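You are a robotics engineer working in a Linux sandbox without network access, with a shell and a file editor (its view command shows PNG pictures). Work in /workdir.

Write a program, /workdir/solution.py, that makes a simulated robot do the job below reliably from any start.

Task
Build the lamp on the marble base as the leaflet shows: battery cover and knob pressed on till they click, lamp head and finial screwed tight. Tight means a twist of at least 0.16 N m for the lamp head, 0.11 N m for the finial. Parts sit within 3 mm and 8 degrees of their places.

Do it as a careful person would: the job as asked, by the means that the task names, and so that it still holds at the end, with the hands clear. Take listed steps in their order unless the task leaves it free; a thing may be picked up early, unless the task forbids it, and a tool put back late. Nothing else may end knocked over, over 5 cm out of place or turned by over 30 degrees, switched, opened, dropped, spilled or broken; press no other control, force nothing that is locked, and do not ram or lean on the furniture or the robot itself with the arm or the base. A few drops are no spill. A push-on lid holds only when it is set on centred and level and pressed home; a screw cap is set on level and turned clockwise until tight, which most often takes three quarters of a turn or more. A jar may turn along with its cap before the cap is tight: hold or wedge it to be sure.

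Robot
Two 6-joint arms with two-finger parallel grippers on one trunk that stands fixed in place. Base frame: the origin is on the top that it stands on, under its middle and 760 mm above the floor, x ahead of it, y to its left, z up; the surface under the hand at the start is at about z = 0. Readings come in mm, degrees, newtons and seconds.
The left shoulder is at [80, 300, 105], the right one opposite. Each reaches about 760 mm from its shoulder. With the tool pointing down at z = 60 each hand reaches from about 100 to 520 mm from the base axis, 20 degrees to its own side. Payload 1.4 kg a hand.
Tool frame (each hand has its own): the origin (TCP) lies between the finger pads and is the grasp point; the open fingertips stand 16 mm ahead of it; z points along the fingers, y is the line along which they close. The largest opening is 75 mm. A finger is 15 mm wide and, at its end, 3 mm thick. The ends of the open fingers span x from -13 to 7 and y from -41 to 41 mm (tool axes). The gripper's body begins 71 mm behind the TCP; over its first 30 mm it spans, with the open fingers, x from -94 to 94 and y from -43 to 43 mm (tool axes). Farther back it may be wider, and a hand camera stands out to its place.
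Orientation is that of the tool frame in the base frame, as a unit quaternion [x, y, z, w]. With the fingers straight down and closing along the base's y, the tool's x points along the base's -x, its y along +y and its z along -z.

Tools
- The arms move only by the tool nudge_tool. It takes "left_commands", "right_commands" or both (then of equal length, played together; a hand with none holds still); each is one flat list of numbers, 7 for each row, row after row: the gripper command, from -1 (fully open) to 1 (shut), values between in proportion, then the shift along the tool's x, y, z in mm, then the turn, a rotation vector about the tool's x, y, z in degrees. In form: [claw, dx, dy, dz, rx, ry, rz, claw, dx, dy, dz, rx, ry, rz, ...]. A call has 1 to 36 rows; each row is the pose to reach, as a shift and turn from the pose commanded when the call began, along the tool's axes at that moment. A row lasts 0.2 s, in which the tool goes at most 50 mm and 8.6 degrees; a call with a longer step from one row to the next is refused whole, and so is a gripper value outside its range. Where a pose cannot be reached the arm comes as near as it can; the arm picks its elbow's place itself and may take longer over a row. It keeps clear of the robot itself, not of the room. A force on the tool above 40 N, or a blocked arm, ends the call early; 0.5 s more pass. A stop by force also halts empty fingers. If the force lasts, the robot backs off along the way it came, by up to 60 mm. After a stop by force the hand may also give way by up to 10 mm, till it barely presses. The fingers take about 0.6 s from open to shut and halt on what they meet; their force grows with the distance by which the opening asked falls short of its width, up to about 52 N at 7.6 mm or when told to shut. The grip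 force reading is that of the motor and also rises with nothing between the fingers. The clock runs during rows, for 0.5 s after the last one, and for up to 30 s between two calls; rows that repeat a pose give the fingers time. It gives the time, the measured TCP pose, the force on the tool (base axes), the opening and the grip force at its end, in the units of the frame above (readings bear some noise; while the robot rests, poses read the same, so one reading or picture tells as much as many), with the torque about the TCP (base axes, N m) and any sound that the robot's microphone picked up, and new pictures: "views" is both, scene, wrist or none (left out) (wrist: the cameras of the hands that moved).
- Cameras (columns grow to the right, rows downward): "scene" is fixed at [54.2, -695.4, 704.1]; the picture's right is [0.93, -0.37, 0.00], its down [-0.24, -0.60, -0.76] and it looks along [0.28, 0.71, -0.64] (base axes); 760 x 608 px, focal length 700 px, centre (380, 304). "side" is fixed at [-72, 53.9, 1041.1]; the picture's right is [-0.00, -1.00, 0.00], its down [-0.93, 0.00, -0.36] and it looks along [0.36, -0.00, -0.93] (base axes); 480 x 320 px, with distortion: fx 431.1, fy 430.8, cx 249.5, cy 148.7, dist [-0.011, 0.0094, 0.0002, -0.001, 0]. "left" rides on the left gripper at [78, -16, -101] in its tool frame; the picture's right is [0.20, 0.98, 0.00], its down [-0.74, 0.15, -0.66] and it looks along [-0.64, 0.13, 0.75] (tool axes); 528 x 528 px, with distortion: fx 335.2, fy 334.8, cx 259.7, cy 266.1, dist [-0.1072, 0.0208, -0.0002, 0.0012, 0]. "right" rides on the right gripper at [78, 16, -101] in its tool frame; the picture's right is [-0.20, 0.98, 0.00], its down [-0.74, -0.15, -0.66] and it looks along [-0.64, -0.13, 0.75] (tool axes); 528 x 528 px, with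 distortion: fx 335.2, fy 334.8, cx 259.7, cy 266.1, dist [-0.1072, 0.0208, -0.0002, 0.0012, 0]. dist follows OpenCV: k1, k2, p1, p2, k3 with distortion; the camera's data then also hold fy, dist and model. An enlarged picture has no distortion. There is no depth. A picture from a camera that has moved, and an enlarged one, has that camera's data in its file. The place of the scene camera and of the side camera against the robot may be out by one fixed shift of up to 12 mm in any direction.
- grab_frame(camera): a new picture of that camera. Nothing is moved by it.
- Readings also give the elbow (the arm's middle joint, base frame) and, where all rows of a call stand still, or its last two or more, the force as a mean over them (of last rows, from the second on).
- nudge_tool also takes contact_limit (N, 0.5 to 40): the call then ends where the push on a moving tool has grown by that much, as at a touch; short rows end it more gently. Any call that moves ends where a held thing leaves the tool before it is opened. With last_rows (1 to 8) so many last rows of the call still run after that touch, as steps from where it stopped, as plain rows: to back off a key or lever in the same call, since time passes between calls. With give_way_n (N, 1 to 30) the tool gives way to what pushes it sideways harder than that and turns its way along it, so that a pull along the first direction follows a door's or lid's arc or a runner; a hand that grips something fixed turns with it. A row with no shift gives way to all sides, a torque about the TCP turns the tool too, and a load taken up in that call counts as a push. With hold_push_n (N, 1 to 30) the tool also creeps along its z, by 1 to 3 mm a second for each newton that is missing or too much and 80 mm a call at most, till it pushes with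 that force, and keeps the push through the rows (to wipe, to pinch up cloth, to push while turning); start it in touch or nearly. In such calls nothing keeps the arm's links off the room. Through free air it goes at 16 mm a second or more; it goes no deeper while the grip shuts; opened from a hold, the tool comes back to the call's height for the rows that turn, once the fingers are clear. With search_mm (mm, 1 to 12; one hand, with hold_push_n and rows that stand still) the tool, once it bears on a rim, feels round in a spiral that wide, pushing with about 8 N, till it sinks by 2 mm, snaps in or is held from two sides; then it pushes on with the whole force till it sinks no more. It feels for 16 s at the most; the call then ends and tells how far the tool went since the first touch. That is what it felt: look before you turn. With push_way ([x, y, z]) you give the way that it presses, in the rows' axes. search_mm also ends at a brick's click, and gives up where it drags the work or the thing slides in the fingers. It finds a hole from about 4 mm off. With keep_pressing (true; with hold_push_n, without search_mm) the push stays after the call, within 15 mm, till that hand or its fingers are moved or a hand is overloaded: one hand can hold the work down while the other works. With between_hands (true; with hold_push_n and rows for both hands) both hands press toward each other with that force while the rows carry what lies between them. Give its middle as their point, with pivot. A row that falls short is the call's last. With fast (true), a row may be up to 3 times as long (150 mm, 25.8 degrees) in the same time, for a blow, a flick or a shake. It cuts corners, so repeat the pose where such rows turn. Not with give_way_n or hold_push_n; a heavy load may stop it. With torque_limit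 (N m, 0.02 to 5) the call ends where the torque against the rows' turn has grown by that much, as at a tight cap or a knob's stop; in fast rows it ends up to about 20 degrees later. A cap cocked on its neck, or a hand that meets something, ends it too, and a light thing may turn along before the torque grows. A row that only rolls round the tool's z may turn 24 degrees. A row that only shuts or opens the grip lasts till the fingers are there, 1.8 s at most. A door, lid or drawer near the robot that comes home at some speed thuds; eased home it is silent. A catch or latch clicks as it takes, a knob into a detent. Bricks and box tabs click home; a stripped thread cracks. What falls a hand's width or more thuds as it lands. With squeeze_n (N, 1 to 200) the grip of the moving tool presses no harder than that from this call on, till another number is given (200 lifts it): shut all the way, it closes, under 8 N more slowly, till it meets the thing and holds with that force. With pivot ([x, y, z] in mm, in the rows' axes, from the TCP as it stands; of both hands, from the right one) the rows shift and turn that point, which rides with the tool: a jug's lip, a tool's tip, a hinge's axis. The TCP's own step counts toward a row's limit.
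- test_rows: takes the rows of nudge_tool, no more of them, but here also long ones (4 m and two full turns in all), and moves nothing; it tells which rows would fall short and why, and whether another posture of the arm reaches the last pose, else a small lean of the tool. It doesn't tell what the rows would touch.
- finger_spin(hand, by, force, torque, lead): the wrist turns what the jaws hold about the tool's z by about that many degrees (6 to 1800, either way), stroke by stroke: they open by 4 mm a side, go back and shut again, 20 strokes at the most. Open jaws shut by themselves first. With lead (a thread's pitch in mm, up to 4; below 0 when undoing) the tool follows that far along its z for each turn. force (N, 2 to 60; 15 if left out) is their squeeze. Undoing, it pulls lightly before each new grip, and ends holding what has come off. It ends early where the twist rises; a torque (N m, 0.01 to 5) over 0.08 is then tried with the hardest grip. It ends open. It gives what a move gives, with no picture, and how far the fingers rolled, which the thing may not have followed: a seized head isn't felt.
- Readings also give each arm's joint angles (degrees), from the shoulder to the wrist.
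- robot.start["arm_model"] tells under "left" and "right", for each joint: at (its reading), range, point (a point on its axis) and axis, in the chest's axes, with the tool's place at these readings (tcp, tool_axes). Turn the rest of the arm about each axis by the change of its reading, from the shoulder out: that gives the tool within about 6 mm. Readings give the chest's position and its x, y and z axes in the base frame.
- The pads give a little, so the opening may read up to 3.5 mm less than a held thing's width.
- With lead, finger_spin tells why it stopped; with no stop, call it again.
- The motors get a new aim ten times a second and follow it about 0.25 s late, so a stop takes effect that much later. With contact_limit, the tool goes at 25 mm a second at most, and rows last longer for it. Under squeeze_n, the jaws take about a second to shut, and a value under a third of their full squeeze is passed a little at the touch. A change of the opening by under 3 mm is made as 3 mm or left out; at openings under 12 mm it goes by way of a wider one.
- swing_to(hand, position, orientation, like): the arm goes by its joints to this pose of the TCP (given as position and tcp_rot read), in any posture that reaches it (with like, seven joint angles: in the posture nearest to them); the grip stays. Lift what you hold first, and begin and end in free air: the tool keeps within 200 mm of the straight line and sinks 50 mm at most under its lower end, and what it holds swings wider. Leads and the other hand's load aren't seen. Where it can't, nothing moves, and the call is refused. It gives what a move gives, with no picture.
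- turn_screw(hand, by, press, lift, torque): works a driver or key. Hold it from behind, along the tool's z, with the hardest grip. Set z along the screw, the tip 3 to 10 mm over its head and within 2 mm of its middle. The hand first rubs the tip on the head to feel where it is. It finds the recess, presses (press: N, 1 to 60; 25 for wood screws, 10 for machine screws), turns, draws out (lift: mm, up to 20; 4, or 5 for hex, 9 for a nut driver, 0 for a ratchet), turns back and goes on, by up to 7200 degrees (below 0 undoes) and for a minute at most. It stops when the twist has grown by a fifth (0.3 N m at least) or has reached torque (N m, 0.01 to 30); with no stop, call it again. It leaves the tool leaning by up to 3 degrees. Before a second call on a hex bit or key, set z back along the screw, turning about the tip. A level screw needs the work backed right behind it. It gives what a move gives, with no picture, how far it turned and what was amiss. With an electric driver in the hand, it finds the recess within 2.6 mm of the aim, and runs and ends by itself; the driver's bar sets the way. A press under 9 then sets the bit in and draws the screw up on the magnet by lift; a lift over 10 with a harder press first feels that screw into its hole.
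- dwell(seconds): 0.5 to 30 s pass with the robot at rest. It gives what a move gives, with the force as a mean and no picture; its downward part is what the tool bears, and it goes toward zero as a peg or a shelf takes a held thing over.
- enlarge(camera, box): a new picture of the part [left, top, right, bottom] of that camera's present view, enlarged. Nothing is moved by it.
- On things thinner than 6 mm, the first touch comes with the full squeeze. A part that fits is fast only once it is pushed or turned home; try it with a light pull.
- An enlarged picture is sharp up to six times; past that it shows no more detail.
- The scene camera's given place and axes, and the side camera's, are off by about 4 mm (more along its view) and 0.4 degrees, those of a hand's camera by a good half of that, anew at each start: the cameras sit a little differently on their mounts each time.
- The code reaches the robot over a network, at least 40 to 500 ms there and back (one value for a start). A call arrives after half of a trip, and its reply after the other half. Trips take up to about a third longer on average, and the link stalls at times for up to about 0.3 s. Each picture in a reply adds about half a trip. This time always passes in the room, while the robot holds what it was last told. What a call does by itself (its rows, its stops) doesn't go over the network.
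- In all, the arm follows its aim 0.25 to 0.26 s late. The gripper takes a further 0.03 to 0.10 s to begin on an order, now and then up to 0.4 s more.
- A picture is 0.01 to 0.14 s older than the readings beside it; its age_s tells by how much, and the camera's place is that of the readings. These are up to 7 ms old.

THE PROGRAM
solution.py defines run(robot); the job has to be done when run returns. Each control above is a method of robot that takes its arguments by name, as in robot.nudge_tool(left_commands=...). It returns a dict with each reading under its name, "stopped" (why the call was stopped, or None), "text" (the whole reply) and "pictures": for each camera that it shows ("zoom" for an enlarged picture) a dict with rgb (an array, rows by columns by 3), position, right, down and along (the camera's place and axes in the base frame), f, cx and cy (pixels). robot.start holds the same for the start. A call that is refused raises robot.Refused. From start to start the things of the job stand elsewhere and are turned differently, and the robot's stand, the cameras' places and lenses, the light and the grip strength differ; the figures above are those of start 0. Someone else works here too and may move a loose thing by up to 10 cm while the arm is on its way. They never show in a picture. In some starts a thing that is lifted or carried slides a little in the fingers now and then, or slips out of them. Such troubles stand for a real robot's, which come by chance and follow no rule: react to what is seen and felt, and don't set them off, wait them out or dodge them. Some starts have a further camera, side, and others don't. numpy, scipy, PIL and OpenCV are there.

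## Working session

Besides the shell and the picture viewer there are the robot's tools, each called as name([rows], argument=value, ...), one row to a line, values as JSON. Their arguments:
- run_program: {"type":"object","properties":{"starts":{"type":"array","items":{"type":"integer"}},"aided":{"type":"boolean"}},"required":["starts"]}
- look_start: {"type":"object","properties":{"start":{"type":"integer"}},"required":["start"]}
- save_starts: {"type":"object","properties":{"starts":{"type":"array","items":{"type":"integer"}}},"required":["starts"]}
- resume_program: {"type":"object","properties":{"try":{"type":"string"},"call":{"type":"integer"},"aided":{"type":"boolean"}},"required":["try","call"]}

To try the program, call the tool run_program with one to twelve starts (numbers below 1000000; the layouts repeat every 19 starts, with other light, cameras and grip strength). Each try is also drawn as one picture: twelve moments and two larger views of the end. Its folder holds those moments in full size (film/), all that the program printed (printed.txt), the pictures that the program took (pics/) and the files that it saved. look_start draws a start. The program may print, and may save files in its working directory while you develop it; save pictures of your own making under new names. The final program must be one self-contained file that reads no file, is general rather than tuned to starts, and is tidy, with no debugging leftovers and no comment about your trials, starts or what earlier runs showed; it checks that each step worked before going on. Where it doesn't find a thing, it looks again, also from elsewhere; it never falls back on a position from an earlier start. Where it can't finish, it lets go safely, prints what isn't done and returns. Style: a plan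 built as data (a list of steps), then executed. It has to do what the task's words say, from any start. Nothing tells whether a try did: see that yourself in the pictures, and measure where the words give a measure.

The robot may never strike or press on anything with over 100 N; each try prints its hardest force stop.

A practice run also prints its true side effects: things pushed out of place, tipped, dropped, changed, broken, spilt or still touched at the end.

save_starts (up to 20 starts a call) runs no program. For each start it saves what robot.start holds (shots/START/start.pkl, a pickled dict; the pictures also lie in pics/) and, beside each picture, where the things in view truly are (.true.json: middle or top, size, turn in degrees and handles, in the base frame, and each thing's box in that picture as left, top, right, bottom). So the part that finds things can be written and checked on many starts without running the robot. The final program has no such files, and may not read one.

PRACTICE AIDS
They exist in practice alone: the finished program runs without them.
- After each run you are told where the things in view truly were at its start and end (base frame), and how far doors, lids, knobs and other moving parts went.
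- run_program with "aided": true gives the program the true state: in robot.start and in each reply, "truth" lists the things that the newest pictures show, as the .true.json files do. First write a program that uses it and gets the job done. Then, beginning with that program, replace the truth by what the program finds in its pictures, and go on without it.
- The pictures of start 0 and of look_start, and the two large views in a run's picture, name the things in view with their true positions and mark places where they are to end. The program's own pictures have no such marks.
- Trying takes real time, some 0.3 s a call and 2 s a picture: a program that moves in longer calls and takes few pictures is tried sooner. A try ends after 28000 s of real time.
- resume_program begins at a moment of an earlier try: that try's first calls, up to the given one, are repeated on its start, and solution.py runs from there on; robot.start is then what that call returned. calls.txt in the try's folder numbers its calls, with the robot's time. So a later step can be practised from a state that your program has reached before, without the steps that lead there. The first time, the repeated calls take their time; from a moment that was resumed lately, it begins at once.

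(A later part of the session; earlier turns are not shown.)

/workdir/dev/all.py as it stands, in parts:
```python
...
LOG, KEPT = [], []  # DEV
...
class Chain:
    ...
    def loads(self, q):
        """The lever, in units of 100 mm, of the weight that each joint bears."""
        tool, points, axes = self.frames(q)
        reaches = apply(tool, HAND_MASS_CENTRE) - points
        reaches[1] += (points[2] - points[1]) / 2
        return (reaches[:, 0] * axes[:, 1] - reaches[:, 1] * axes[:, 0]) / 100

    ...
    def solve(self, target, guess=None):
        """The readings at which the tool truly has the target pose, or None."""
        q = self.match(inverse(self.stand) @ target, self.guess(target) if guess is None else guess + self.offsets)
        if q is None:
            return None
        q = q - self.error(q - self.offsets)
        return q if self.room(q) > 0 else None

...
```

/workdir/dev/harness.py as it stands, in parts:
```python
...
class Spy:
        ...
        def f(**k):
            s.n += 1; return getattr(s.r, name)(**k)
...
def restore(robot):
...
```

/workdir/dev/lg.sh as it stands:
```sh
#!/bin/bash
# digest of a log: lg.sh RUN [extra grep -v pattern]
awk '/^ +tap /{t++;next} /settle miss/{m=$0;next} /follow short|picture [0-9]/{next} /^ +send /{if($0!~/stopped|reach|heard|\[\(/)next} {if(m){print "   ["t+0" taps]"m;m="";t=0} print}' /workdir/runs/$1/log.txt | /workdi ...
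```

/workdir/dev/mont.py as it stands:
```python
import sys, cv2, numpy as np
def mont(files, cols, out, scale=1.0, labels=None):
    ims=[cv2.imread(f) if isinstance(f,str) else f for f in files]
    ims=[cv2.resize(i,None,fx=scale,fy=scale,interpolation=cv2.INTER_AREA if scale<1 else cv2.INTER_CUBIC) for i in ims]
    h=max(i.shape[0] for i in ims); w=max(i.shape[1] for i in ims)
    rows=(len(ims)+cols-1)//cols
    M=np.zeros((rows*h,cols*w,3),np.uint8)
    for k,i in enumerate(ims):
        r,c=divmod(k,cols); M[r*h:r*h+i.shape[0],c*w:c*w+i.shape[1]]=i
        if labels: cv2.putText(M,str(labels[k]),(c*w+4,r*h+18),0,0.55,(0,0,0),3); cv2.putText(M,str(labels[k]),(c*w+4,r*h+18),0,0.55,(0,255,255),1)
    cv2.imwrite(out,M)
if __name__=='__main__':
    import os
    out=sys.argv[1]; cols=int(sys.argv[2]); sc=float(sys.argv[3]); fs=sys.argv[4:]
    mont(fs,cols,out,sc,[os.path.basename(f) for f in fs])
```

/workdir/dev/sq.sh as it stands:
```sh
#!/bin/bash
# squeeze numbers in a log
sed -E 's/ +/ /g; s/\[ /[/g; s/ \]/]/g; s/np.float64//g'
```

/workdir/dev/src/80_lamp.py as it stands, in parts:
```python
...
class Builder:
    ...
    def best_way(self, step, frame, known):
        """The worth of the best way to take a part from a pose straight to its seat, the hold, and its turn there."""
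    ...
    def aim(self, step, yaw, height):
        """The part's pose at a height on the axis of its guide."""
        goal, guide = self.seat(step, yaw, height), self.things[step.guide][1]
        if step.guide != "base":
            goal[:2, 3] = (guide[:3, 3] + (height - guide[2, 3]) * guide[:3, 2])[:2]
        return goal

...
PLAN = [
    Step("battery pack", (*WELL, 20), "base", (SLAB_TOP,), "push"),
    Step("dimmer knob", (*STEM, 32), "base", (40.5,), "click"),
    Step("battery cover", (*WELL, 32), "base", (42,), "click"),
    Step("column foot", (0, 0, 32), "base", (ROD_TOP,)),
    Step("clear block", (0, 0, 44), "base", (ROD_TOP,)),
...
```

```bash
cd /workdir/dev; grep -vE "^ +(send|tap|settle|follow|fingers|picture|locate)" ../runs/021_start15/log.txt | ./sq.sh | sed -E "s/'//g; s/\.0\]/]/g" | grep -vE "^(right_|chest|left_(pos|tcp|joint|elbow|open|grip))" | cut -c1-170 | head -70
```

```text
FREE 15 14.9 (0.06, [0.06, 0.07, 0.02])
FREE 30 29.9 (0.02, [0.07, 0.03, 0.06])
FREE 45 44.9 (0.0, [0.07, 0.01, 0.02])
FREE 60 60.0 (0.08, [0.05, 0.05, 0.05])
FREE 75 74.8 (0.07, [0.05, 0.06, 0.05])
FREE 90 89.5 (0.05, [0.06, 0.04, 0.03])
time_s: 1052.2
left_wrist_force: [-5.1, 1.1, -2.9]
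left_mean force: [-4.14, 1.67, -3.59]
left_torque: [0.0, -0.03, 0.02]
[{name: column foot, centre: [254.0, -397.0, 6], size: [44.0, 44.0, 12], yaw: -170.0, tilt: 0, foot_top_z: [0.0, 12]}, {name: clear block, centre: [243.0, -164.0, 18], si
T0 {lampsh: [-114], lamp h: [-133], finial: [53], marble: [-88]}
UNDONE (-0.03, [-0.05, -0.05, -0.06]) {lampsh: [-114], lamp h: [-133], finial: [143], marble: [-88]}
TIGHTEN 0 10 9.7 (0.06, [0.07, 0.01, -0.04]) {lampsh: [-114], lamp h: [-133], finial: [134], marble: [-88]} 
TIGHTEN 0 20 19.5 (0.07, [0.06, 0.06, 0.04]) {lampsh: [-114], lamp h: [-133], finial: [124], marble: [-88]} 
TIGHTEN 0 30 29.6 (0.07, [0.06, 0.01, 0.03]) {lampsh: [-114], lamp h: [-133], finial: [115], marble: [-88]} 
TIGHTEN 0 40 39.4 (0.09, [0.06, -0.03, 0.02]) {lampsh: [-114], lamp h: [-133], finial: [105], marble: [-88]} 
TIGHTEN 0 50 49.5 (0.03, [0.05, 0.03, 0.06]) {lampsh: [-114], lamp h: [-133], finial: [95], marble: [-88]} 
TIGHTEN 0 60 59.6 (0.07, [0.03, 0.05, 0.06]) {lampsh: [-114], lamp h: [-133], finial: [86], marble: [-88]} 
TIGHTEN 0 70 69.4 (0.07, [0.1, 0.07, 0.04]) {lampsh: [-114], lamp h: [-133], finial: [76], marble: [-88]} 
TIGHTEN 0 80 79.6 (0.07, [0.09, 0.05, 0.08]) {lampsh: [-114], lamp h: [-133], finial: [67], marble: [-88]} 
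TIGHTEN 0 90 89.8 (0.08, [0.07, 0.07, 0.07]) {lampsh: [-114], lamp h: [-133], finial: [57], marble: [-88]} 
TIGHTEN 1 10 9.1 (0.08, [0.11, 0.07, 0.06]) {lampsh: [-114], lamp h: [-133], finial: [48], marble: [-88]} 
TIGHTEN 1 20 19.1 (0.2, [0.21, 0.14, 0.13]) {lampsh: [-114], lamp h: [-133], finial: [38], marble: [-88]} 
TIGHTEN 1 30 28.5 (0.35, [0.25, 0.22, 0.21]) {lampsh: [-114], lamp h: [-133], finial: [30], marble: [-88]} 
TIGHTEN 1 40 38.1 (0.45, [0.35, 0.3, 0.31]) {lampsh: [-114], lamp h: [-133], finial: [23], marble: [-88]} 
TIGHTEN 1 50 48.3 (0.38, [0.29, 0.37, 0.29]) {lampsh: [-114], lamp h: [-133], finial: [20], marble: [-88]} 
TIGHTEN 1 60 59.0 (0.26, [0.24, 0.22, 0.23]) {lampsh: [-114], lamp h: [-133], finial: [20], marble: [-88]} 
TIGHTEN 1 70 68.7 (0.43, [0.35, 0.27, 0.26]) {lampsh: [-114], lamp h: [-133], finial: [19], marble: [-88]} 
TIGHTEN 1 80 79.8 (0.23, [0.2, 0.22, 0.13]) {lampsh: [-114], lamp h: [-133], finial: [19], marble: [-88]} 
TIGHTEN 1 90 89.2 (0.44, [0.33, 0.27, 0.28]) {lampsh: [-114], lamp h: [-133], finial: [18], marble: [-88]} 
TIGHTEN 2 10 8.8 (0.27, [0.16, 0.19, 0.2]) {lampsh: [-114], lamp h: [-133], finial: [18], marble: [-88]} 
TIGHTEN 2 20 18.3 (0.34, [0.32, 0.27, 0.24]) {lampsh: [-114], lamp h: [-133], finial: [17], marble: [-88]} 
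TIGHTEN 2 30 28.2 (0.37, [0.32, 0.29, 0.27]) {lampsh: [-114], lamp h: [-133], finial: [17], marble: [-88]} 
TIGHTEN 2 40 38.6 (0.19, [0.21, 0.16, 0.13]) {lampsh: [-114], lamp h: [-133], finial: [16], marble: [-88]} 
TIGHTEN 2 50 47.8 (0.54, [0.43, 0.37, 0.31]) {lampsh: [-116], lamp h: [-134], finial: [14], marble: [-89]} 
TIGHTEN 2 60 60.4 (0.03, [0.05, 0.03, -0.01]) {lampsh: [-118], lamp h: [-136], finial: [12], marble: [-91]} 
 swing 1203.3 [0.1 0.01 -0.09 -0.1 0.1 0.1]
Traceback (most recent call last):
 File "solution.py", line 2061, in run
 to(a, free=False, push=0.7); t = T(); log(TIGHTEN, rep, a, round(at(), 1), t, truth(), arm.sounds)
 ~~^^^^^^^^^^^^^^^^^^^^^^^^^
 File "solution.py", line 2046, in to
 def to(a, **k): arm.circle(turned(tool, -at() * UP, pivot), pivot, at() - a, **k)
 ~~~~~~~~~~^^^^^^^^^^^^^^^^^^^^^^^^^^^^^^^^^^^^^^^^^^^^^^^^^^^^^^^
 File "solution.py", line 824, in circle
 self.follow(postures, 50, **options)
 ~~~~~~~~~~~^^^^^^^^^^^^^^^^^^^^^^^^^
 File "solution.py", line 780, in follow
 self.send([*commands, commands[-1]], **options)
 ~~~~~~~~~^^^^^^^^^^^^^^^^^^^^^^^^^^^^^^^^^^^^^^
 File "solution.py", line 741, in send
 raise Stopped(f"the {self.side} arm was stopped: {reason}")
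<run_path>.Stopped: the left arm was stopped: stopped in row 1 (left hand): the held thing left the tool; the commanded pose is now the measured one
```

```bash
cd /workdir/dev; tac ../runs/020_start118/log.txt | sed -n '/off \[-28.13/,/inspect/p' | tac | ./sq.sh | grep -v picture | cut -c1-330; echo; W=260 ./lg.sh 020_start130 "cameras|fingers|settle miss|^ +File|~~|weight" | sed -n '/STEP diffuser/,$p' | head -24;  W=200 ./lg.sh 020_start122 "cameras|fingers|settle miss|^ +File|~~|weight" | sed -n '/STEP lamp head/,/watch/p'; cat src/20_chain.py | sed -n '3,200p'
```

```text
 inspect diffuser tube [-0.51 -0.75 -0.33] [0.17 0.07 -0.13] held y 0.17 support 0.62
 send left 36 1424.4 [294.32 39.75 450.46] lag [-1.52 28.99 -4.18 -0.71 -0.84 0.12] F [-0.4, -0.1, -2.9] 37.4 
 send left 11 1426.5 [363.33 -32. 337.55] lag [-1.26 7.3 3.44 -2.49 -0.73 0.22] F [-1.1, 1.1, -2.2] 37.4 
 follow short [0.81 5.47 -4.21 -4.53 0.06 -0.52] ways [-1. 1. -1. 1. -1. -1.] weight 0.0
 watch [11.7 -15.89 80.58 74.52 57.34 -31.83] [-172.3 -216.67 140.18] shows 118.23849303753562
 send right 12 1431.9 [305.54 -173.71 327.01] lag [0.36 0.5 -1.03 0.98 -1.16 -1.08] F [-0.6, -0.7, -3.0] 53.2 
 follow short [-0.3 0.19 0.14 0.02 -0.14 0.13] ways [1. 1. -1. 1. -1. -1.] weight 0.0
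 cameras [-0.76 0.61 0.11] [-0.47 -0.95 -0.28] [(0.23), (0.48)]
 sight [0.07 -1.3 -0.73] [0.65 0.61 0.] support [0.45 0.46] off [-28.13 16.35 316.76] lean 4.5 [215, 216]

STEP diffuser tube
 way -13.106126558297824 ('left', 42, (-6.5)) relay -inf
 locate diffuser tube [-0.63 -0.4 -0.12] [-0. -0. -0.] support 0.63 0.4
 locate diffuser tube [0.4 0.15 0.56] [-0. -0. -0.] support 0.48 0.39
 inspect diffuser tube [0.75 1.63 0.21] [0.62 0.61 -0.48] held y -2.74 support 0.22
TROUBLE the left arm does not reach [392. -7. 305.] [' self.rig.reach(arm, above @ inverse(arm.load[1]))', ' File "solution.py", line 1150, in reach']
cover left [0.83 1. 1.84 2.]
 swing 1536.9 [-0.11 -0.02 0.03 -0.05 -0.09 -0.1]
TROUBLE the left arm was stopped: it did not follow [' self.send([*commands, commands[-1]], **options)', ' File "solution.py", line 741, in send']
 sight [-0.23 0.81 5.68] [-0.15 0.48 0.] support [0.09 0.] off [-0.22 0.81 183.68] lean 0.5 [204, 205]
 sight [0.22 -0.18 -0.12] [-0.3 -0.1 -0.] support [0.07 0.07] off [0.22 -0.18 177.88] lean 0.3 [206, 207]
TROUBLE a thing is not in the picture [' File "solution.py", line 1722, in sight', ' File "solution.py", line 575, in relate']
 sight [0.13 0.02 -1.83] [-0.01 0.08 0.] support [0.06 0.] off [0.13 0.02 176.17] lean 0.1 [210, 211]
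 sight [-0.06 -0.26 0.13] [-0.1 0.04 0.] support [0.08 0.07] off [-0.06 -0.26 178.13] lean 0.1 [212, 213]
TROUBLE a thing is not in the picture [' File "solution.py", line 1722, in sight', ' File "solution.py", line 575, in relate']
Traceback (most recent call last):
<run_path>.Trouble: the diffuser tube could not be fitted

STEP lamp head
 way -17.569323308224064 ('right', 79, (-9.3)) relay -inf
 locate lamp head [3.97 -2.03 1.88] [0. -0. -1.32] support 0.59 0.19
TROUBLE the right arm does not reach [479. -279. 39.] [' hold.arm.glide(shifted(self.locate(hold.arm, name, 7) @ hold.grip, 1.5 * UP))', ' File "solution.py", line 813, in glide']
cover right [0.64 0.84 1.44 2.]
 found lamp head [483.69 -269.71 28.3] -37 102 0.59
 way -inf ('right', 101, (-4.3)) relay -19.299603229153348
 locate lamp head [-1.4 -0.3 1.38] [-0. 0. -0.27] support 0.47 0.19
 locate lamp head [0.23 0.25 0.96] [0. -0. -0.23] support 0.5 0.3
 inspect lamp head [1.66 0.2 -1.48] [0.21 -2.52 -1.] held y -0.1 support 0.53
 way -14.309157813929545 ('right', 96, (-5.8)) relay -inf
 locate lamp head [0.42 -1.15 2.46] [-0. -0. 0.71] support 0.55 0.16
 locate lamp head [1.39 0.48 -0.22] [-0. -0. 0.1] support 0.52 0.09
 inspect lamp head [-0.85 1.9 0.44] [0.1 0.54 0.63] held y 0.1 support 0.59
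 watch [26.76 -15.41 107.41 22.82 64.45 -15.7] [-125.57 227.13 50.97] shows 43.08258272198296
# ---------------------------------------------------------------- kinematics

JOINTS = [0, 1, 3, 4, 5, 6]
USUAL_BACKLASH = np.array([0.16, 0.05, 0.04, 0.05, 0.11, 0.07])
USUAL_SAG = np.array([0.0, 0.0, 0.6, 0.0, 0.7, 0.0])
HAND_MASS_CENTRE = np.array([-50.0, 0.0, -115.0])
LEVER = 150.0


class Chain:
    """An arm's kinematics, with the errors between its readings and its true pose."""

    def __init__(self, model, chest):
        self.at = np.array(model["at"], float)[JOINTS]
        self.limits = np.array(model["range"], float)[JOINTS]
        self.points = apply(chest, np.array(model["point"])[JOINTS])
        self.axes = unit(np.array(model["axis"], float)[JOINTS]) @ chest[:3, :3].T
        self.tool = chest @ pose(model["tcp"], Rotation.from_matrix(np.array(model["tool_axes"]).T).as_matrix())
        self.offsets = np.zeros(6)
        self.sag, self.backlash = USUAL_SAG, USUAL_BACKLASH
        self.stand = self.mount = np.eye(4)

    def frames(self, q):
        """The tool's pose, and a point and the axis of every joint."""
        rotation, shift, points, axes = np.eye(3), np.zeros(3), [], []
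        for point, axis, angle in zip(self.points, self.axes, q - self.at):
            points.append(rotation @ point + shift)
            axes.append(rotation @ axis)
            rotation = rotation @ turn(axis * angle)
            shift = points[-1] - rotation @ point
        return pose(shift, rotation) @ self.tool, np.array(points), np.array(axes)

    def read_pose(self, q):
        return self.frames(q)[0]

    def jacobian(self, q, point=None):
        """The shift of a point on the tool and the tool's turn for one degree of each joint."""
        tool, points, axes = self.frames(q)
        point = tool[:3, 3] if point is None else point
        return np.vstack([np.radians(np.cross(axes, point - points)).T, axes.T])

    def loads(self, q):
        """The lever, in units of 100 mm, of the weight that each joint bears."""
        tool, points, axes = self.frames(q)
        reaches = apply(tool, HAND_MASS_CENTRE) - points
        reaches[1] += (points[2] - points[1]) / 2
        return (reaches[:, 0] * axes[:, 1] - reaches[:, 1] * axes[:, 0]) / 100

    def wrist(self, q):
        """The pose of the wrist, which is the one that the tool would have with the last two joints straight."""
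        return self.stand @ self.read_pose(np.r_[(q + self.offsets)[:4], 90, 0])

    def forearm(self, q):
        """The pose of the forearm, with its x from the elbow to the wrist."""
        _, points, axes = self.frames(q + self.offsets)
        along = unit(points[3] - points[2])
        return self.stand @ pose(points[2], np.c_[along, axes[2], np.cross(along, axes[2])])

    def error(self, q):
        """The true joint angles less the read ones: fixed offsets, and the sag under the hand's weight."""
        return self.offsets + self.sag * self.loads(q)

    def true_pose(self, q, slack=0.0):
        """The tool's true pose; the slack, from -1 to 1, is where each joint stands in its backlash."""
        return self.stand @ self.read_pose(q + self.error(q) - slack * self.backlash)

    def solve(self, target, guess=None):
        """The readings at which the tool truly has the target pose, or None."""
        q = self.match(inverse(self.stand) @ target, self.guess(target) if guess is None else guess + self.offsets)
        if q is None:
            return None
        q = q - self.error(q - self.offsets)
        return q if self.room(q) > 0 else None

    def match(self, target, guess):
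        q = np.array(guess, float)
        weights = np.r_[1, 1, 1, np.full(3, np.radians(LEVER))]
        for _ in range(25):
            tool = self.read_pose(q)
            miss = weights * np.r_[(target - tool)[:3, 3], turn_of(target @ inverse(tool))]
            if np.linalg.norm(miss) < 0.02:
                return q
            slope = weights[:, None] * self.jacobian(q)
            step = np.linalg.solve(slope.T @ slope + 1e-3 * np.eye(6), slope.T @ miss)
            q += step * min(1, 35 / np.abs(step).max())
        return None

    def room(self, q):
        """How far the joints are from their ends, less what leading them against friction takes."""
        return np.minimum(q - self.limits[:, 0], self.limits[:, 1] - q).min() - 2.5

    def guess(self, target):
        """A plain posture that faces the target."""
        bearing = heading_of(apply(target, [-45, 0, -165]) - self.points[0])
        roll = wrap(heading_of(target[:3, 1]) - 90 - bearing)
        return np.array([bearing * np.sign(self.axes[0, 2]), 20, 90, 45, 90, roll * np.sign(self.axes[5] @ -self.tool[:3, 2])])
```

```bash
cd /workdir/dev; cat > ckl.py <<'EOF'
# offline rig from a checkpoint: from ckl import *; b=ckload('020_start118',531)
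import glob,pickle,zlib,types,os
os.environ['OMP_NUM_THREADS']='1'
_src=''.join(open(f).read() for f in sorted(glob.glob('/workdir/dev/src/*.py')))+open('/workdir/dev/harness.py').read()
open('/tmp/all_.py','w').write(_src)
exec(compile(_src,'/tmp/all_.py','exec'))
def log(*a):
    if VERB:print(*a)
VERB=[]
def keep(*a):KEPT.append(1)
def show(*a,**k):pass
def cks(run):return {pickle.loads(zlib.decompress(open(f,'rb').read()))['step']:int(f.split('ck')[-1][:-4]) for f in glob.glob(f'/workdir/runs/{run}/ck*.pkl')}
def ckload(run,n=None,step=None):
    global CK
    n=n or cks(run)[step]
    CK=pickle.loads(zlib.decompress(open(f'/workdir/runs/{run}/ck{n}.pkl','rb').read()))
    d=os.getcwd();os.chdir('/tmp');b,ck=restore(types.SimpleNamespace(Refused=Exception));os.chdir(d);return b
EOF
cat > t31.py <<'EOF'
from ckl import *
for run in ('020_start118','020_start130','020_start114'):
    b=ckload(run,step=12);st=PLAN[12]
    w,h,yaw=b.best_way(st,b.things[st.name][1],{})
    print(run,h.arm.side,h.arm.chain.limits.T if run.endswith('8') else '')
    for z in (262,250,220,183):print(z,h.arm.chain.solve(b.aim(st,yaw,z)@h.grip))
    for yaw2 in (-45,-30,-15,15,30,45):print('  yaw',yaw2,h.arm.chain.solve(b.aim(st,yaw+yaw2,262)@h.grip))
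EOF
python3 t31.py | ./sq.sh; grep -B6 "it did not follow" ../runs/020_start130/log.txt | ./sq.sh | cut -c1-250 | head -8; python3 mont.py m.jpg 3 0.7 ../runs/020_start130/v{198,199,200}.jpg; ls ../runs/020_start130/v19[5-9].jpg ../runs/020_start130/v20[0-3].jpg
```

```text
020_start118 left [[-148. -88. 2. -88. 2. -118.]
 [173. 118. 175. 88. 178. 118.]]
262 [47.54 33.67 28.41 75.23 90.83 -0.65]
250 [47.54 28.81 40.07 68.32 90.83 -0.65]
220 [47.54 22.98 56.74 57.34 90.83 -0.65]
183 [47.54 19.45 70.52 47. 90.83 -0.65]
 yaw -45 None
 yaw -30 None
 yaw -15 [44.47 37.21 21.75 79.42 78.77 -14.23]
 yaw 15 None
 yaw 30 None
 yaw 45 None
020_start130 left 
262 [42.61 24.42 44.17 70.61 89.71 -6.81]
250 [42.61 21.85 51.21 66.09 89.72 -6.81]
220 [42.63 17.69 64.56 56.83 89.73 -6.8]
183 [42.65 14.91 76.93 47.19 89.74 -6.78]
 yaw -45 None
 yaw -30 None
 yaw -15 [39.41 26.88 40.04 73.99 77.62 -20.63]
 yaw 15 [45.84 26.27 40.94 73.26 101.87 6.91]
 yaw 30 [48.75 34.85 25.38 84.6 113.14 21.46]
 yaw 45 None
020_start114 left 
262 [37.57 15.4 56.23 68.22 98.59 9.26]
250 [37.6 13.51 61.8 64.48 98.61 9.28]
220 [37.67 10.12 73.41 56.19 98.65 9.34]
183 [37.76 7.66 84.96 47.05 98.71 9.4]
 yaw -45 [27.66 23.55 43.45 80.17 63.25 -34.25]
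 yaw -30 [30.58 17.11 53.74 70.66 74.08 -18.82]
 yaw -15 [34.01 14.65 57.44 67.04 86.2 -4.64]
 yaw 15 [40.83 19.56 49.67 74.46 110.23 23.83]
 yaw 30 None
 yaw 45 None
cover left [0.83 1. 1.84 2.]
 send left 13 1534.9 [187.69 191.29 154.84] lag [0.73 0.73 5.15 -4.73 1.16 6.22] F [0.1, 0.5, 1.7] 50.8 
 follow short [-0.7 -0.61 3.18 -5.03 -0.52 -6.52] ways [1. 1. 1. 1. 1. -1.] weight 0.0
 picture 203 left
 send left 10 1536.1 [186.9 191.74 153.55] lag [10.05 19.78 -17.54 -8.52 -1.81 -19.85] F [-0.5, 1.5, -1.0] 50.8 
 swing 1536.9 [-0.11 -0.02 0.03 -0.05 -0.09 -0.1]
TROUBLE the left arm was stopped: it did not follow [' self.send([*commands, commands[-1]], **options)', ' File "solution.py", line 741, in send']
../runs/020_start130/v195.jpg
../runs/020_start130/v196.jpg
../runs/020_start130/v197.jpg
../runs/020_start130/v198.jpg
../runs/020_start130/v199.jpg
../runs/020_start130/v200.jpg
../runs/020_start130/v201.jpg
../runs/020_start130/v202.jpg
```

View /workdir/dev/m.jpg

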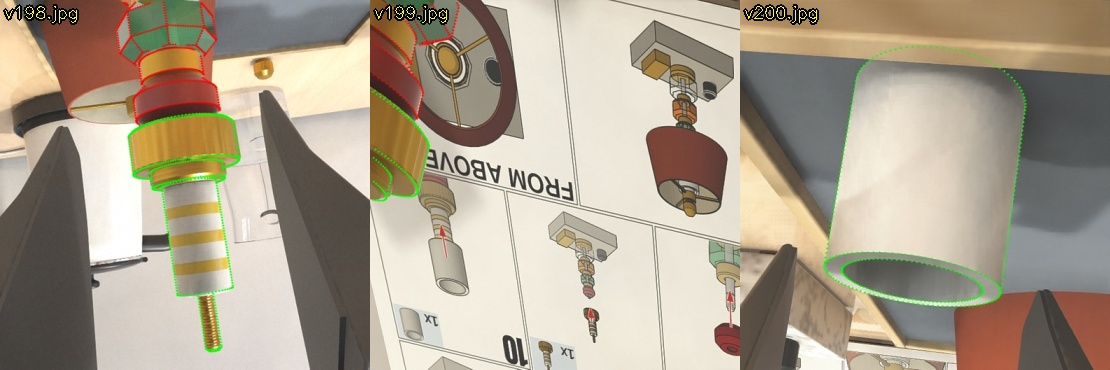

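```bash
cd /workdir/dev; sed -n '/STEP diffuser/,/did not follow/p' ../runs/020_start130/log.txt | ./sq.sh | grep -v "tap \|settle" | cut -c1-150 | sed -n '9,40p'; python3 mont.py m1.jpg 3 0.7 ../runs/020_start130/v{201,202}.jpg $(ls ../runs/020_start130/pics/* | grep png | sed -n 204p)
```

```text
 picture 201 left
 locate diffuser tube [0.4 0.15 0.56] [-0. -0. -0.] support 0.48 0.39
 send left 4 1486.5 [190.16 145.44 50.2] lag [1.62 5.77 2.97 -5.66 4.76 6.17] F [-0.7, -1.9, 0.9] 51.4 
 send left 4 1487.9 [195.33 150.84 50.89] lag [1.73 5.38 3.19 -6. 4.82 6.54] F [-1.7, -1.6, 0.8] 51.4 
 send left 4 1489.4 [193.5 149.9 50.68] lag [1.97 5.35 3.36 -6.28 4.79 6.46] F [0.1, -1.5, 0.2] 51.4 
 send left 4 1490.8 [192.95 149.62 50.52] lag [1.61 5.28 3.51 -6.49 4.48 6.07] F [-0.5, -0.7, 1.0] 51.4 
 send left 4 1492.3 [193.03 149.49 50.67] lag [1.55 5.42 3.62 -6.59 4.4 5.95] F [-0.4, -0.4, 1.3] 51.4 
 send left 4 1493.8 [192.03 149.18 50.34] lag [1.72 5.52 3.78 -6.79 4.8 6.19] F [-0.6, -1.2, 1.6] 51.4 
 send left 4 1495.2 [192.16 148.95 50.46] lag [1.74 5.62 3.87 -6.84 4.67 6.07] F [-1.5, -1.6, 1.5] 51.4 
 send left 4 1496.7 [193.61 151.45 49.11] lag [1.62 5.62 3.82 -7.01 5.04 6.34] F [-0.3, -0.1, 0.6] 51.4 
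 fingers left 1499.5 36.9 16.4 [194.83 152.43 48.91] 
 send left 7 1501.6 [189.18 156.33 111.33] lag [3.56 1.96 2.94 -3.69 6.43 7.2] F [-0.9, 0.6, -2.6] 36.9 
 follow short [0. -2.7 -4.08 -4.62 0. 0.] ways [0. -1. -1. 1. 0. 0.] weight 1.97
 picture 202 left
 inspect diffuser tube [0.75 1.63 0.21] [0.62 0.61 -0.48] held y -2.74 support 0.22
TROUBLE the left arm does not reach [392. -7. 305.] [' self.rig.reach(arm, above @ inverse(arm.load[1]))', ' File "solution.py", line 1150, in reach']
 fingers left 1503.8 36.9 16.6 [189.13 156.39 111.33] 
 send left 7 1505.9 [192.01 150.52 103.91] lag [3.56 3.43 5.28 -5.08 6.63 8.32] F [1.9, 1.6, 1.3] 36.9 
 follow short [2.3 2.45 3.67 3.22 4.85 6.52] ways [1. 1. 1. -1. 1. 1.] weight 3.0
 send left 8 1508.2 [192.3 148.42 76.3] lag [3.2 4.92 5.03 -5.43 6.4 7.9] F [0.5, 1.2, 2.6] 36.9 
 follow short [1.94 3.94 3.42 3.57 4.61 6.1] ways [1. 1. 1. -1. 1. 1.] weight 3.0
 send left 4 1509.7 [182.3 160.87 66.54] lag [3.02 3.44 4.04 -3.87 5.1 7.16] F [-2.3, 0.1, -0.8] 36.9 
 send left 4 1511.1 [183.2 159.82 66.95] lag [3.7 3.84 4.13 -5.53 6.58 6.78] F [-0.1, 1.2, 0.6] 36.9 
 send left 4 1512.6 [183.8 159.14 67.54] lag [3.65 4.09 4.23 -5.45 6.42 6.64] F [0.3, 1.6, 1.0] 36.9 
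 weight diffuser tube 3.0
 fingers left 1513.8 50.8 0.1 [183.64 159.44 66.43] 
 send left 7 1516.0 [179.26 165.6 127.16] lag [3.89 0.48 3.43 -4.14 5.72 7.67] F [-1.7, -0.5, -1.3] 50.8 
 follow short [-3.82 -0.83 -4.57 -5.06 0. 0.] ways [-1. 1. -1. 1. 0. 0.] weight 0.0
 fingers left 1517.0 50.8 0.1 [179.43 165.37 127.6] 
 send left 7 1519.2 [178.16 170.46 188.75] lag [4.32 -1.38 4.48 -4.13 5.72 8.28] F [-1.9, 0.1, -1.8] 50.8 
 follow short [0. -2.55 -5.47 -4.9 0. 0.] ways [0. 1. -1. 1. 0. 0.] weight 0.0
 send left 11 1522.2 [295.42 249.83 310.12] lag [2.6 -5.69 6.97 -4.96 6.76 5.03] F [-2.2, -1.2, -3.0] 50.8 
```

View /workdir/dev/m1.jpg

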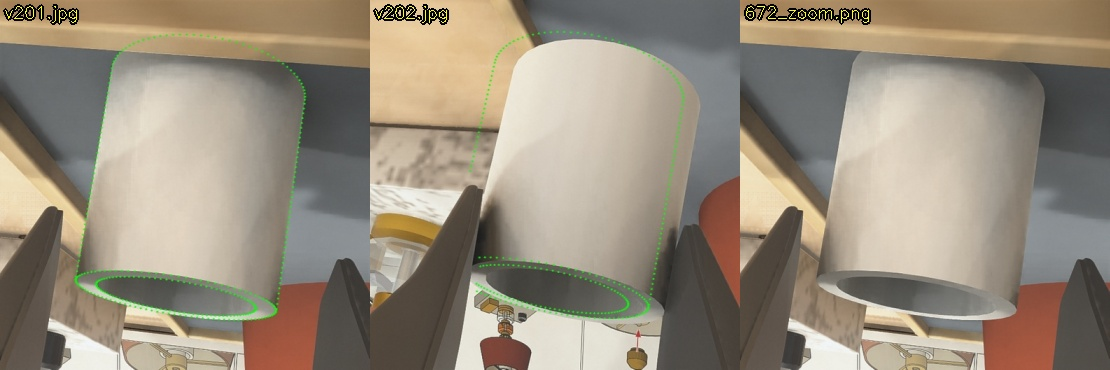

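```bash
cd /workdir/dev; awk '/send left/{l=$4; getline; if($0~/follow short/) print l, $0} /stopped in row|out of reach|swing/{print substr($0,1,30), substr($0,index($0,"stopped"),70)}' ../runs/020_start130/log.txt | ./sq.sh | sed -E 's/ways.*//; s/follow short//' | grep -v TROUBLE | awk '$1+0>230 || $1!~/^[0-9]/' | cut -c1-110 | head -48
```

```text
 swing 6.8 [-0.11 0.41 -0.1 swing 6.8 [-0.11 0.41 -0.1 0.1 0.4 -0.]
 swing 13.8 [0.12 0.2 0. swing 13.8 [0.12 0.2 0.14 -0.16 -0.01 -0.2]
235.1  [-0. 0.03 0.27 0.07 -0. 0.] 
275.9  [0.1 0.52 1.08 0.3 -0.11 -0.21] 
292.4  [0.03 -0.52 0.9 1.02 0.4 -0.] 
300.7  [-0.01 0.37 -0.3 -0.16 -0.15 -0.19] 
313.4  [0.34 -0.12 -0.04 0.12 0.27 0.25] 
316.0  [-0. 0.3 -0.17 0.06 -0. -0.] 
323.0  [0. 0.03 0.23 0.12 -0. -0.] 
363.7  [0.15 0.18 -0.02 0.01 0.04 -0.04] 
391.9  [0. 0.01 0.36 0.39 -0. -0.] 
402.3  [-0. -0.31 -0.01 0.09 -0. 0.] 
412.8  [0.03 -0.02 -0.03 0. 0.18 0.11] 
415.7  [-0.04 0.24 -0.05 0.18 -0. 0.11] 
423.0  [-0. 0.13 0.23 0.16 0. 0.] 
465.9  [0. 0.4 0.35 0.03 -0. -0.] 
476.8  [0. 0.27 0.84 0.67 -0. -0.07] 
486.8  [0.17 0.13 0.39 0.21 0.24 0.16] 
496.0  [-0.4 -0.08 0.19 -0.11 -0.2 -0.1] 
523.8  [-0.01 -0.31 -0.01 0.17 0.14 -0.01] 
584.5  [-0.08 0.03 0.17 -0.31 -0.21 -0.1] 
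601.6  [0.25 0.12 -0.04 0.01 0.66 0.07] 
657.2  [-0.03 -0.12 0.06 0.06 -0.08 -0.06] 
 send right 6 692.7 [476.46 stopped in row 6 (right hand): the held thing left the tool; the comma
 swing 693.5 [-0.02 0.01 0 swing 693.5 [-0.02 0.01 0. -0. 0.01 -0.]
702.5  [-1.33 -0.47 -1.32 1.41 1.38 1.21] 
751.6  [-0.12 -0.83 -0.25 -0.41 -0.22 -1.69] 
758.6  [-0. 0.74 0. -0.09 0. 0.99] 
 send right 7 792.3 [416.6 stopped in row 6 (right hand): the held thing left the tool; the comma
 swing 793.1 [-0.09 -0.03 0 swing 793.1 [-0.09 -0.03 0.04 0.04 -0. -0.]
806.1  [1.02 0.32 -1.32 -1.49 1.18 1.] 
847.3  [0.25 -0.26 1.18 0.7 -0.27 -0.95] 
890.4  [-1.11 0.26 -1.22 -1.43 1.29 1.2] 
 send right 31 894.4 [386.1 stopped in row 6 (right hand): the held thing left the tool; the comma
 swing 895.2 [-0.06 0. -0 swing 895.2 [-0.06 0. -0. -0. -0.02 0.1]
906.3  [0.3 -0. 0.6 0.38 1. 0.9] 
951.9  [1. -1.33 -0.81 -1.66 0.47 -1.46] 
979.0  [-0.01 0.55 -0.05 -0.3 1.9 1.8] 
1027.2  [-0.76 -0.58 0.15 0.54 -0.52 -1.23] 
1033.4  [0.38 0.5 0. 0.56 0.53 0.83] 
1186.2  [-0.89 0.3 0.74 0.47 1.81 1.7] 
 send right 26 1457.2 [396.1 stopped in row 15 (right hand): the torque grew by the amount asked; t
 swing 1458.0 [0.02 -0. - swing 1458.0 [0.02 -0. -0.01 -0. -0.21 -0.3]
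 send right 26 1468.6 [399.5 stopped in row 3 (right hand): the torque grew by the amount asked; th
 swing 1469.4 [-0. 0.03 - swing 1469.4 [-0. 0.03 -0.1 0.08 0.01 -0.]
1481.8  [0.52 -2.62 -2.46 -1.77 2.23 3.11] 
1484.0  [0.95 6.66 2.74 6.6 2.66 4.63] 
1501.6  [0. -2.7 -4.08 -4.62 0. 0.] 
```

```bash
cd /workdir/dev; F="cameras|fingers|settle miss|^ +File|~~|weight|swing|watch|narrow|cover (l|r)|CHECKP"; W=130 ./lg.sh 020_start115 "$F" | grep -B2 -A3 TROUBLE; grep -E "found (clear|lamp head)" ../runs/020_start115/log.txt | head -2 | ./sq.sh; echo; W=150 ./lg.sh 020_start116 "$F" | sed -n '/found battery pack/p;/STEP battery pack/,/sight/p'; grep -B2 "TROUBLE" ../runs/020_start116/log.txt | ./sq.sh | cut -c1-100; echo; W=130 ./lg.sh 020_start117 "$F" | sed -n '/STEP battery pack/,$p' | head -8; for r in ../runs/020*; do grep -h "^level" $r/log.txt | tail -1 | cut -c1-30; done
```

```text
 way -12.003938788140145 ('right', 36, (-6.0)) relay -inf
 locate clear block [-0.25 -0.53 0.45] [0. 0. 0.11] support 0.01 0.09
TROUBLE the clear block is not where it was [' hold.arm.glide(shifted(self.locate(hold.arm, name, 7) @ hold.grip, 1.5 * UP))', ' F
 found clear block [295.86 -221.43 5.37] 8 0 0.49
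 way -10.436778570888162 ('right', 40, (-4.4)) relay -inf
 locate clear block [-1.12 -0.33 0.16] [0. 0. 1.09] support 0.5 0.1
--
 locate lamp head [-1.15 -1.19 2.32] [-0. 0. -0.54] support 0.62 0.21
 locate lamp head [-0.64 0.27 -0.15] [-0. 0. 0.82] support 0.06 0.15
TROUBLE the lamp head is not where it was [' hold.arm.settle(self.locate(hold.arm, name, 2) @ hold.grip, PAD, (1.3, 1.2, 1.5, 2))'
 found lamp head [387.02 -204.65 27.82] 166 101 0.66
 way -14.16043524649338 ('right', 95, (-4.0)) relay -inf
 locate lamp head [-0.41 -0.1 1.7] [-0. 0. -0.34] support 0.64 0.22
 found lamp head [395.1 -206.7 27.72] 170 101 0.61
 found clear block [223.32 -248.09 5.43] 6 0 0.42

 found battery pack [174.1 434.01 9.78] 27 90 0.74
STEP battery pack
 way -inf ('left', 124, (-5.3)) relay -86.92962494991161
 locate battery pack [0.66 0.4 0.97] [0. 0. 0.12] support 0.61 0.33
 locate battery pack [0.52 1.36 0.64] [-0. -0. 0.7] support 0.7 0.43
 inspect battery pack [0.7 -0.03 -0.91] [-0.09 1.57 0.33] held y 0.28 support 0.77
 way -inf ('left', 76, (-7.0)) relay -26.339444989156867
 locate battery pack [-3.62 3.11 -0.49] [-0. -0. -0.54] support 0.83 0.21
 locate battery pack [1.03 -1.18 0.24] [-0. -0. -0.07] support 0.77 0.29
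 inspect battery pack [0.01 0.29 0.21] [-0.31 -1.05 -0.27] held y -0.17 support 0.78
 way -15.399641148725332 ('left', 15, (-6.0)) relay -inf
 locate battery pack [4.31 -2.18 0.15] [0. 0. -1.13] support 0.22 0.17
 locate battery pack [1.04 -0.38 -0.14] [-0. -0. 0.04] support 0.21 0.24
 found battery pack [264.76 64.16 -0.02] 59 1 0.69
 found battery pack [264.76 64.16 -0.02] 59 1 0.69
 way -15.360315782522587 ('left', 15, (-5.9)) relay -inf
 locate battery pack [0.17 -1.64 -0.27] [0. 0. -0.06] support 0.64 0.47
 locate battery pack [0.91 -0.16 0.38] [0. 0. -0.1] support 0.6 0.36
 inspect battery pack [-0.09 -0.96 0.2] [0.39 -0.54 0.01] held y -0.8 support 0.69
 sight [-0.54 1.15 1.31] [-0.08 0.3 0.53] support [0.61 0.75] off [-4.51 9.36 45.32] lean 2.5 [65, 66]
 settle miss [5.37 -2.46 -7.55 -0.05 -1.45 0.72]
 fingers left 465.4 0.0 23.8 [271.06 61.22 38.71] 
TROUBLE the fingers missed the battery pack [' self.close(name, hold)', ' File "solution.py", line 1

STEP battery pack
 way -inf ('left', 22, (-10.0)) relay -23.936542080905213
 locate battery pack [-0.05 -0. -0.01] [-0. -0. -0.04] support 0.01 0.18
TROUBLE the battery pack is not where it was [' hold.arm.glide(shifted(self.locate(hold.arm, name, 7) @ hold.grip, 1.5 * UP))', ' 
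 found battery pack [319.63 472.03 0.31] 170 0 0.73
 way -inf None relay -inf
TROUBLE no grip takes the battery pack to its seat [' hold, yaw = self.fetch(step)', ' File "solution.py", line 1688, in fetch']
 found battery pack [320.09 472.43 -0.25] 170 1 0.8
level 0.15646147259660603 0.61
level 0.11481174230233461 0.45
level 0.15721803184636093 0.51
level 0.13579120136999026 0.55
level 0.1500803125367011 0.645
level 0.1593275997949978 0.645
level 0.12016953348135322 0.44
```

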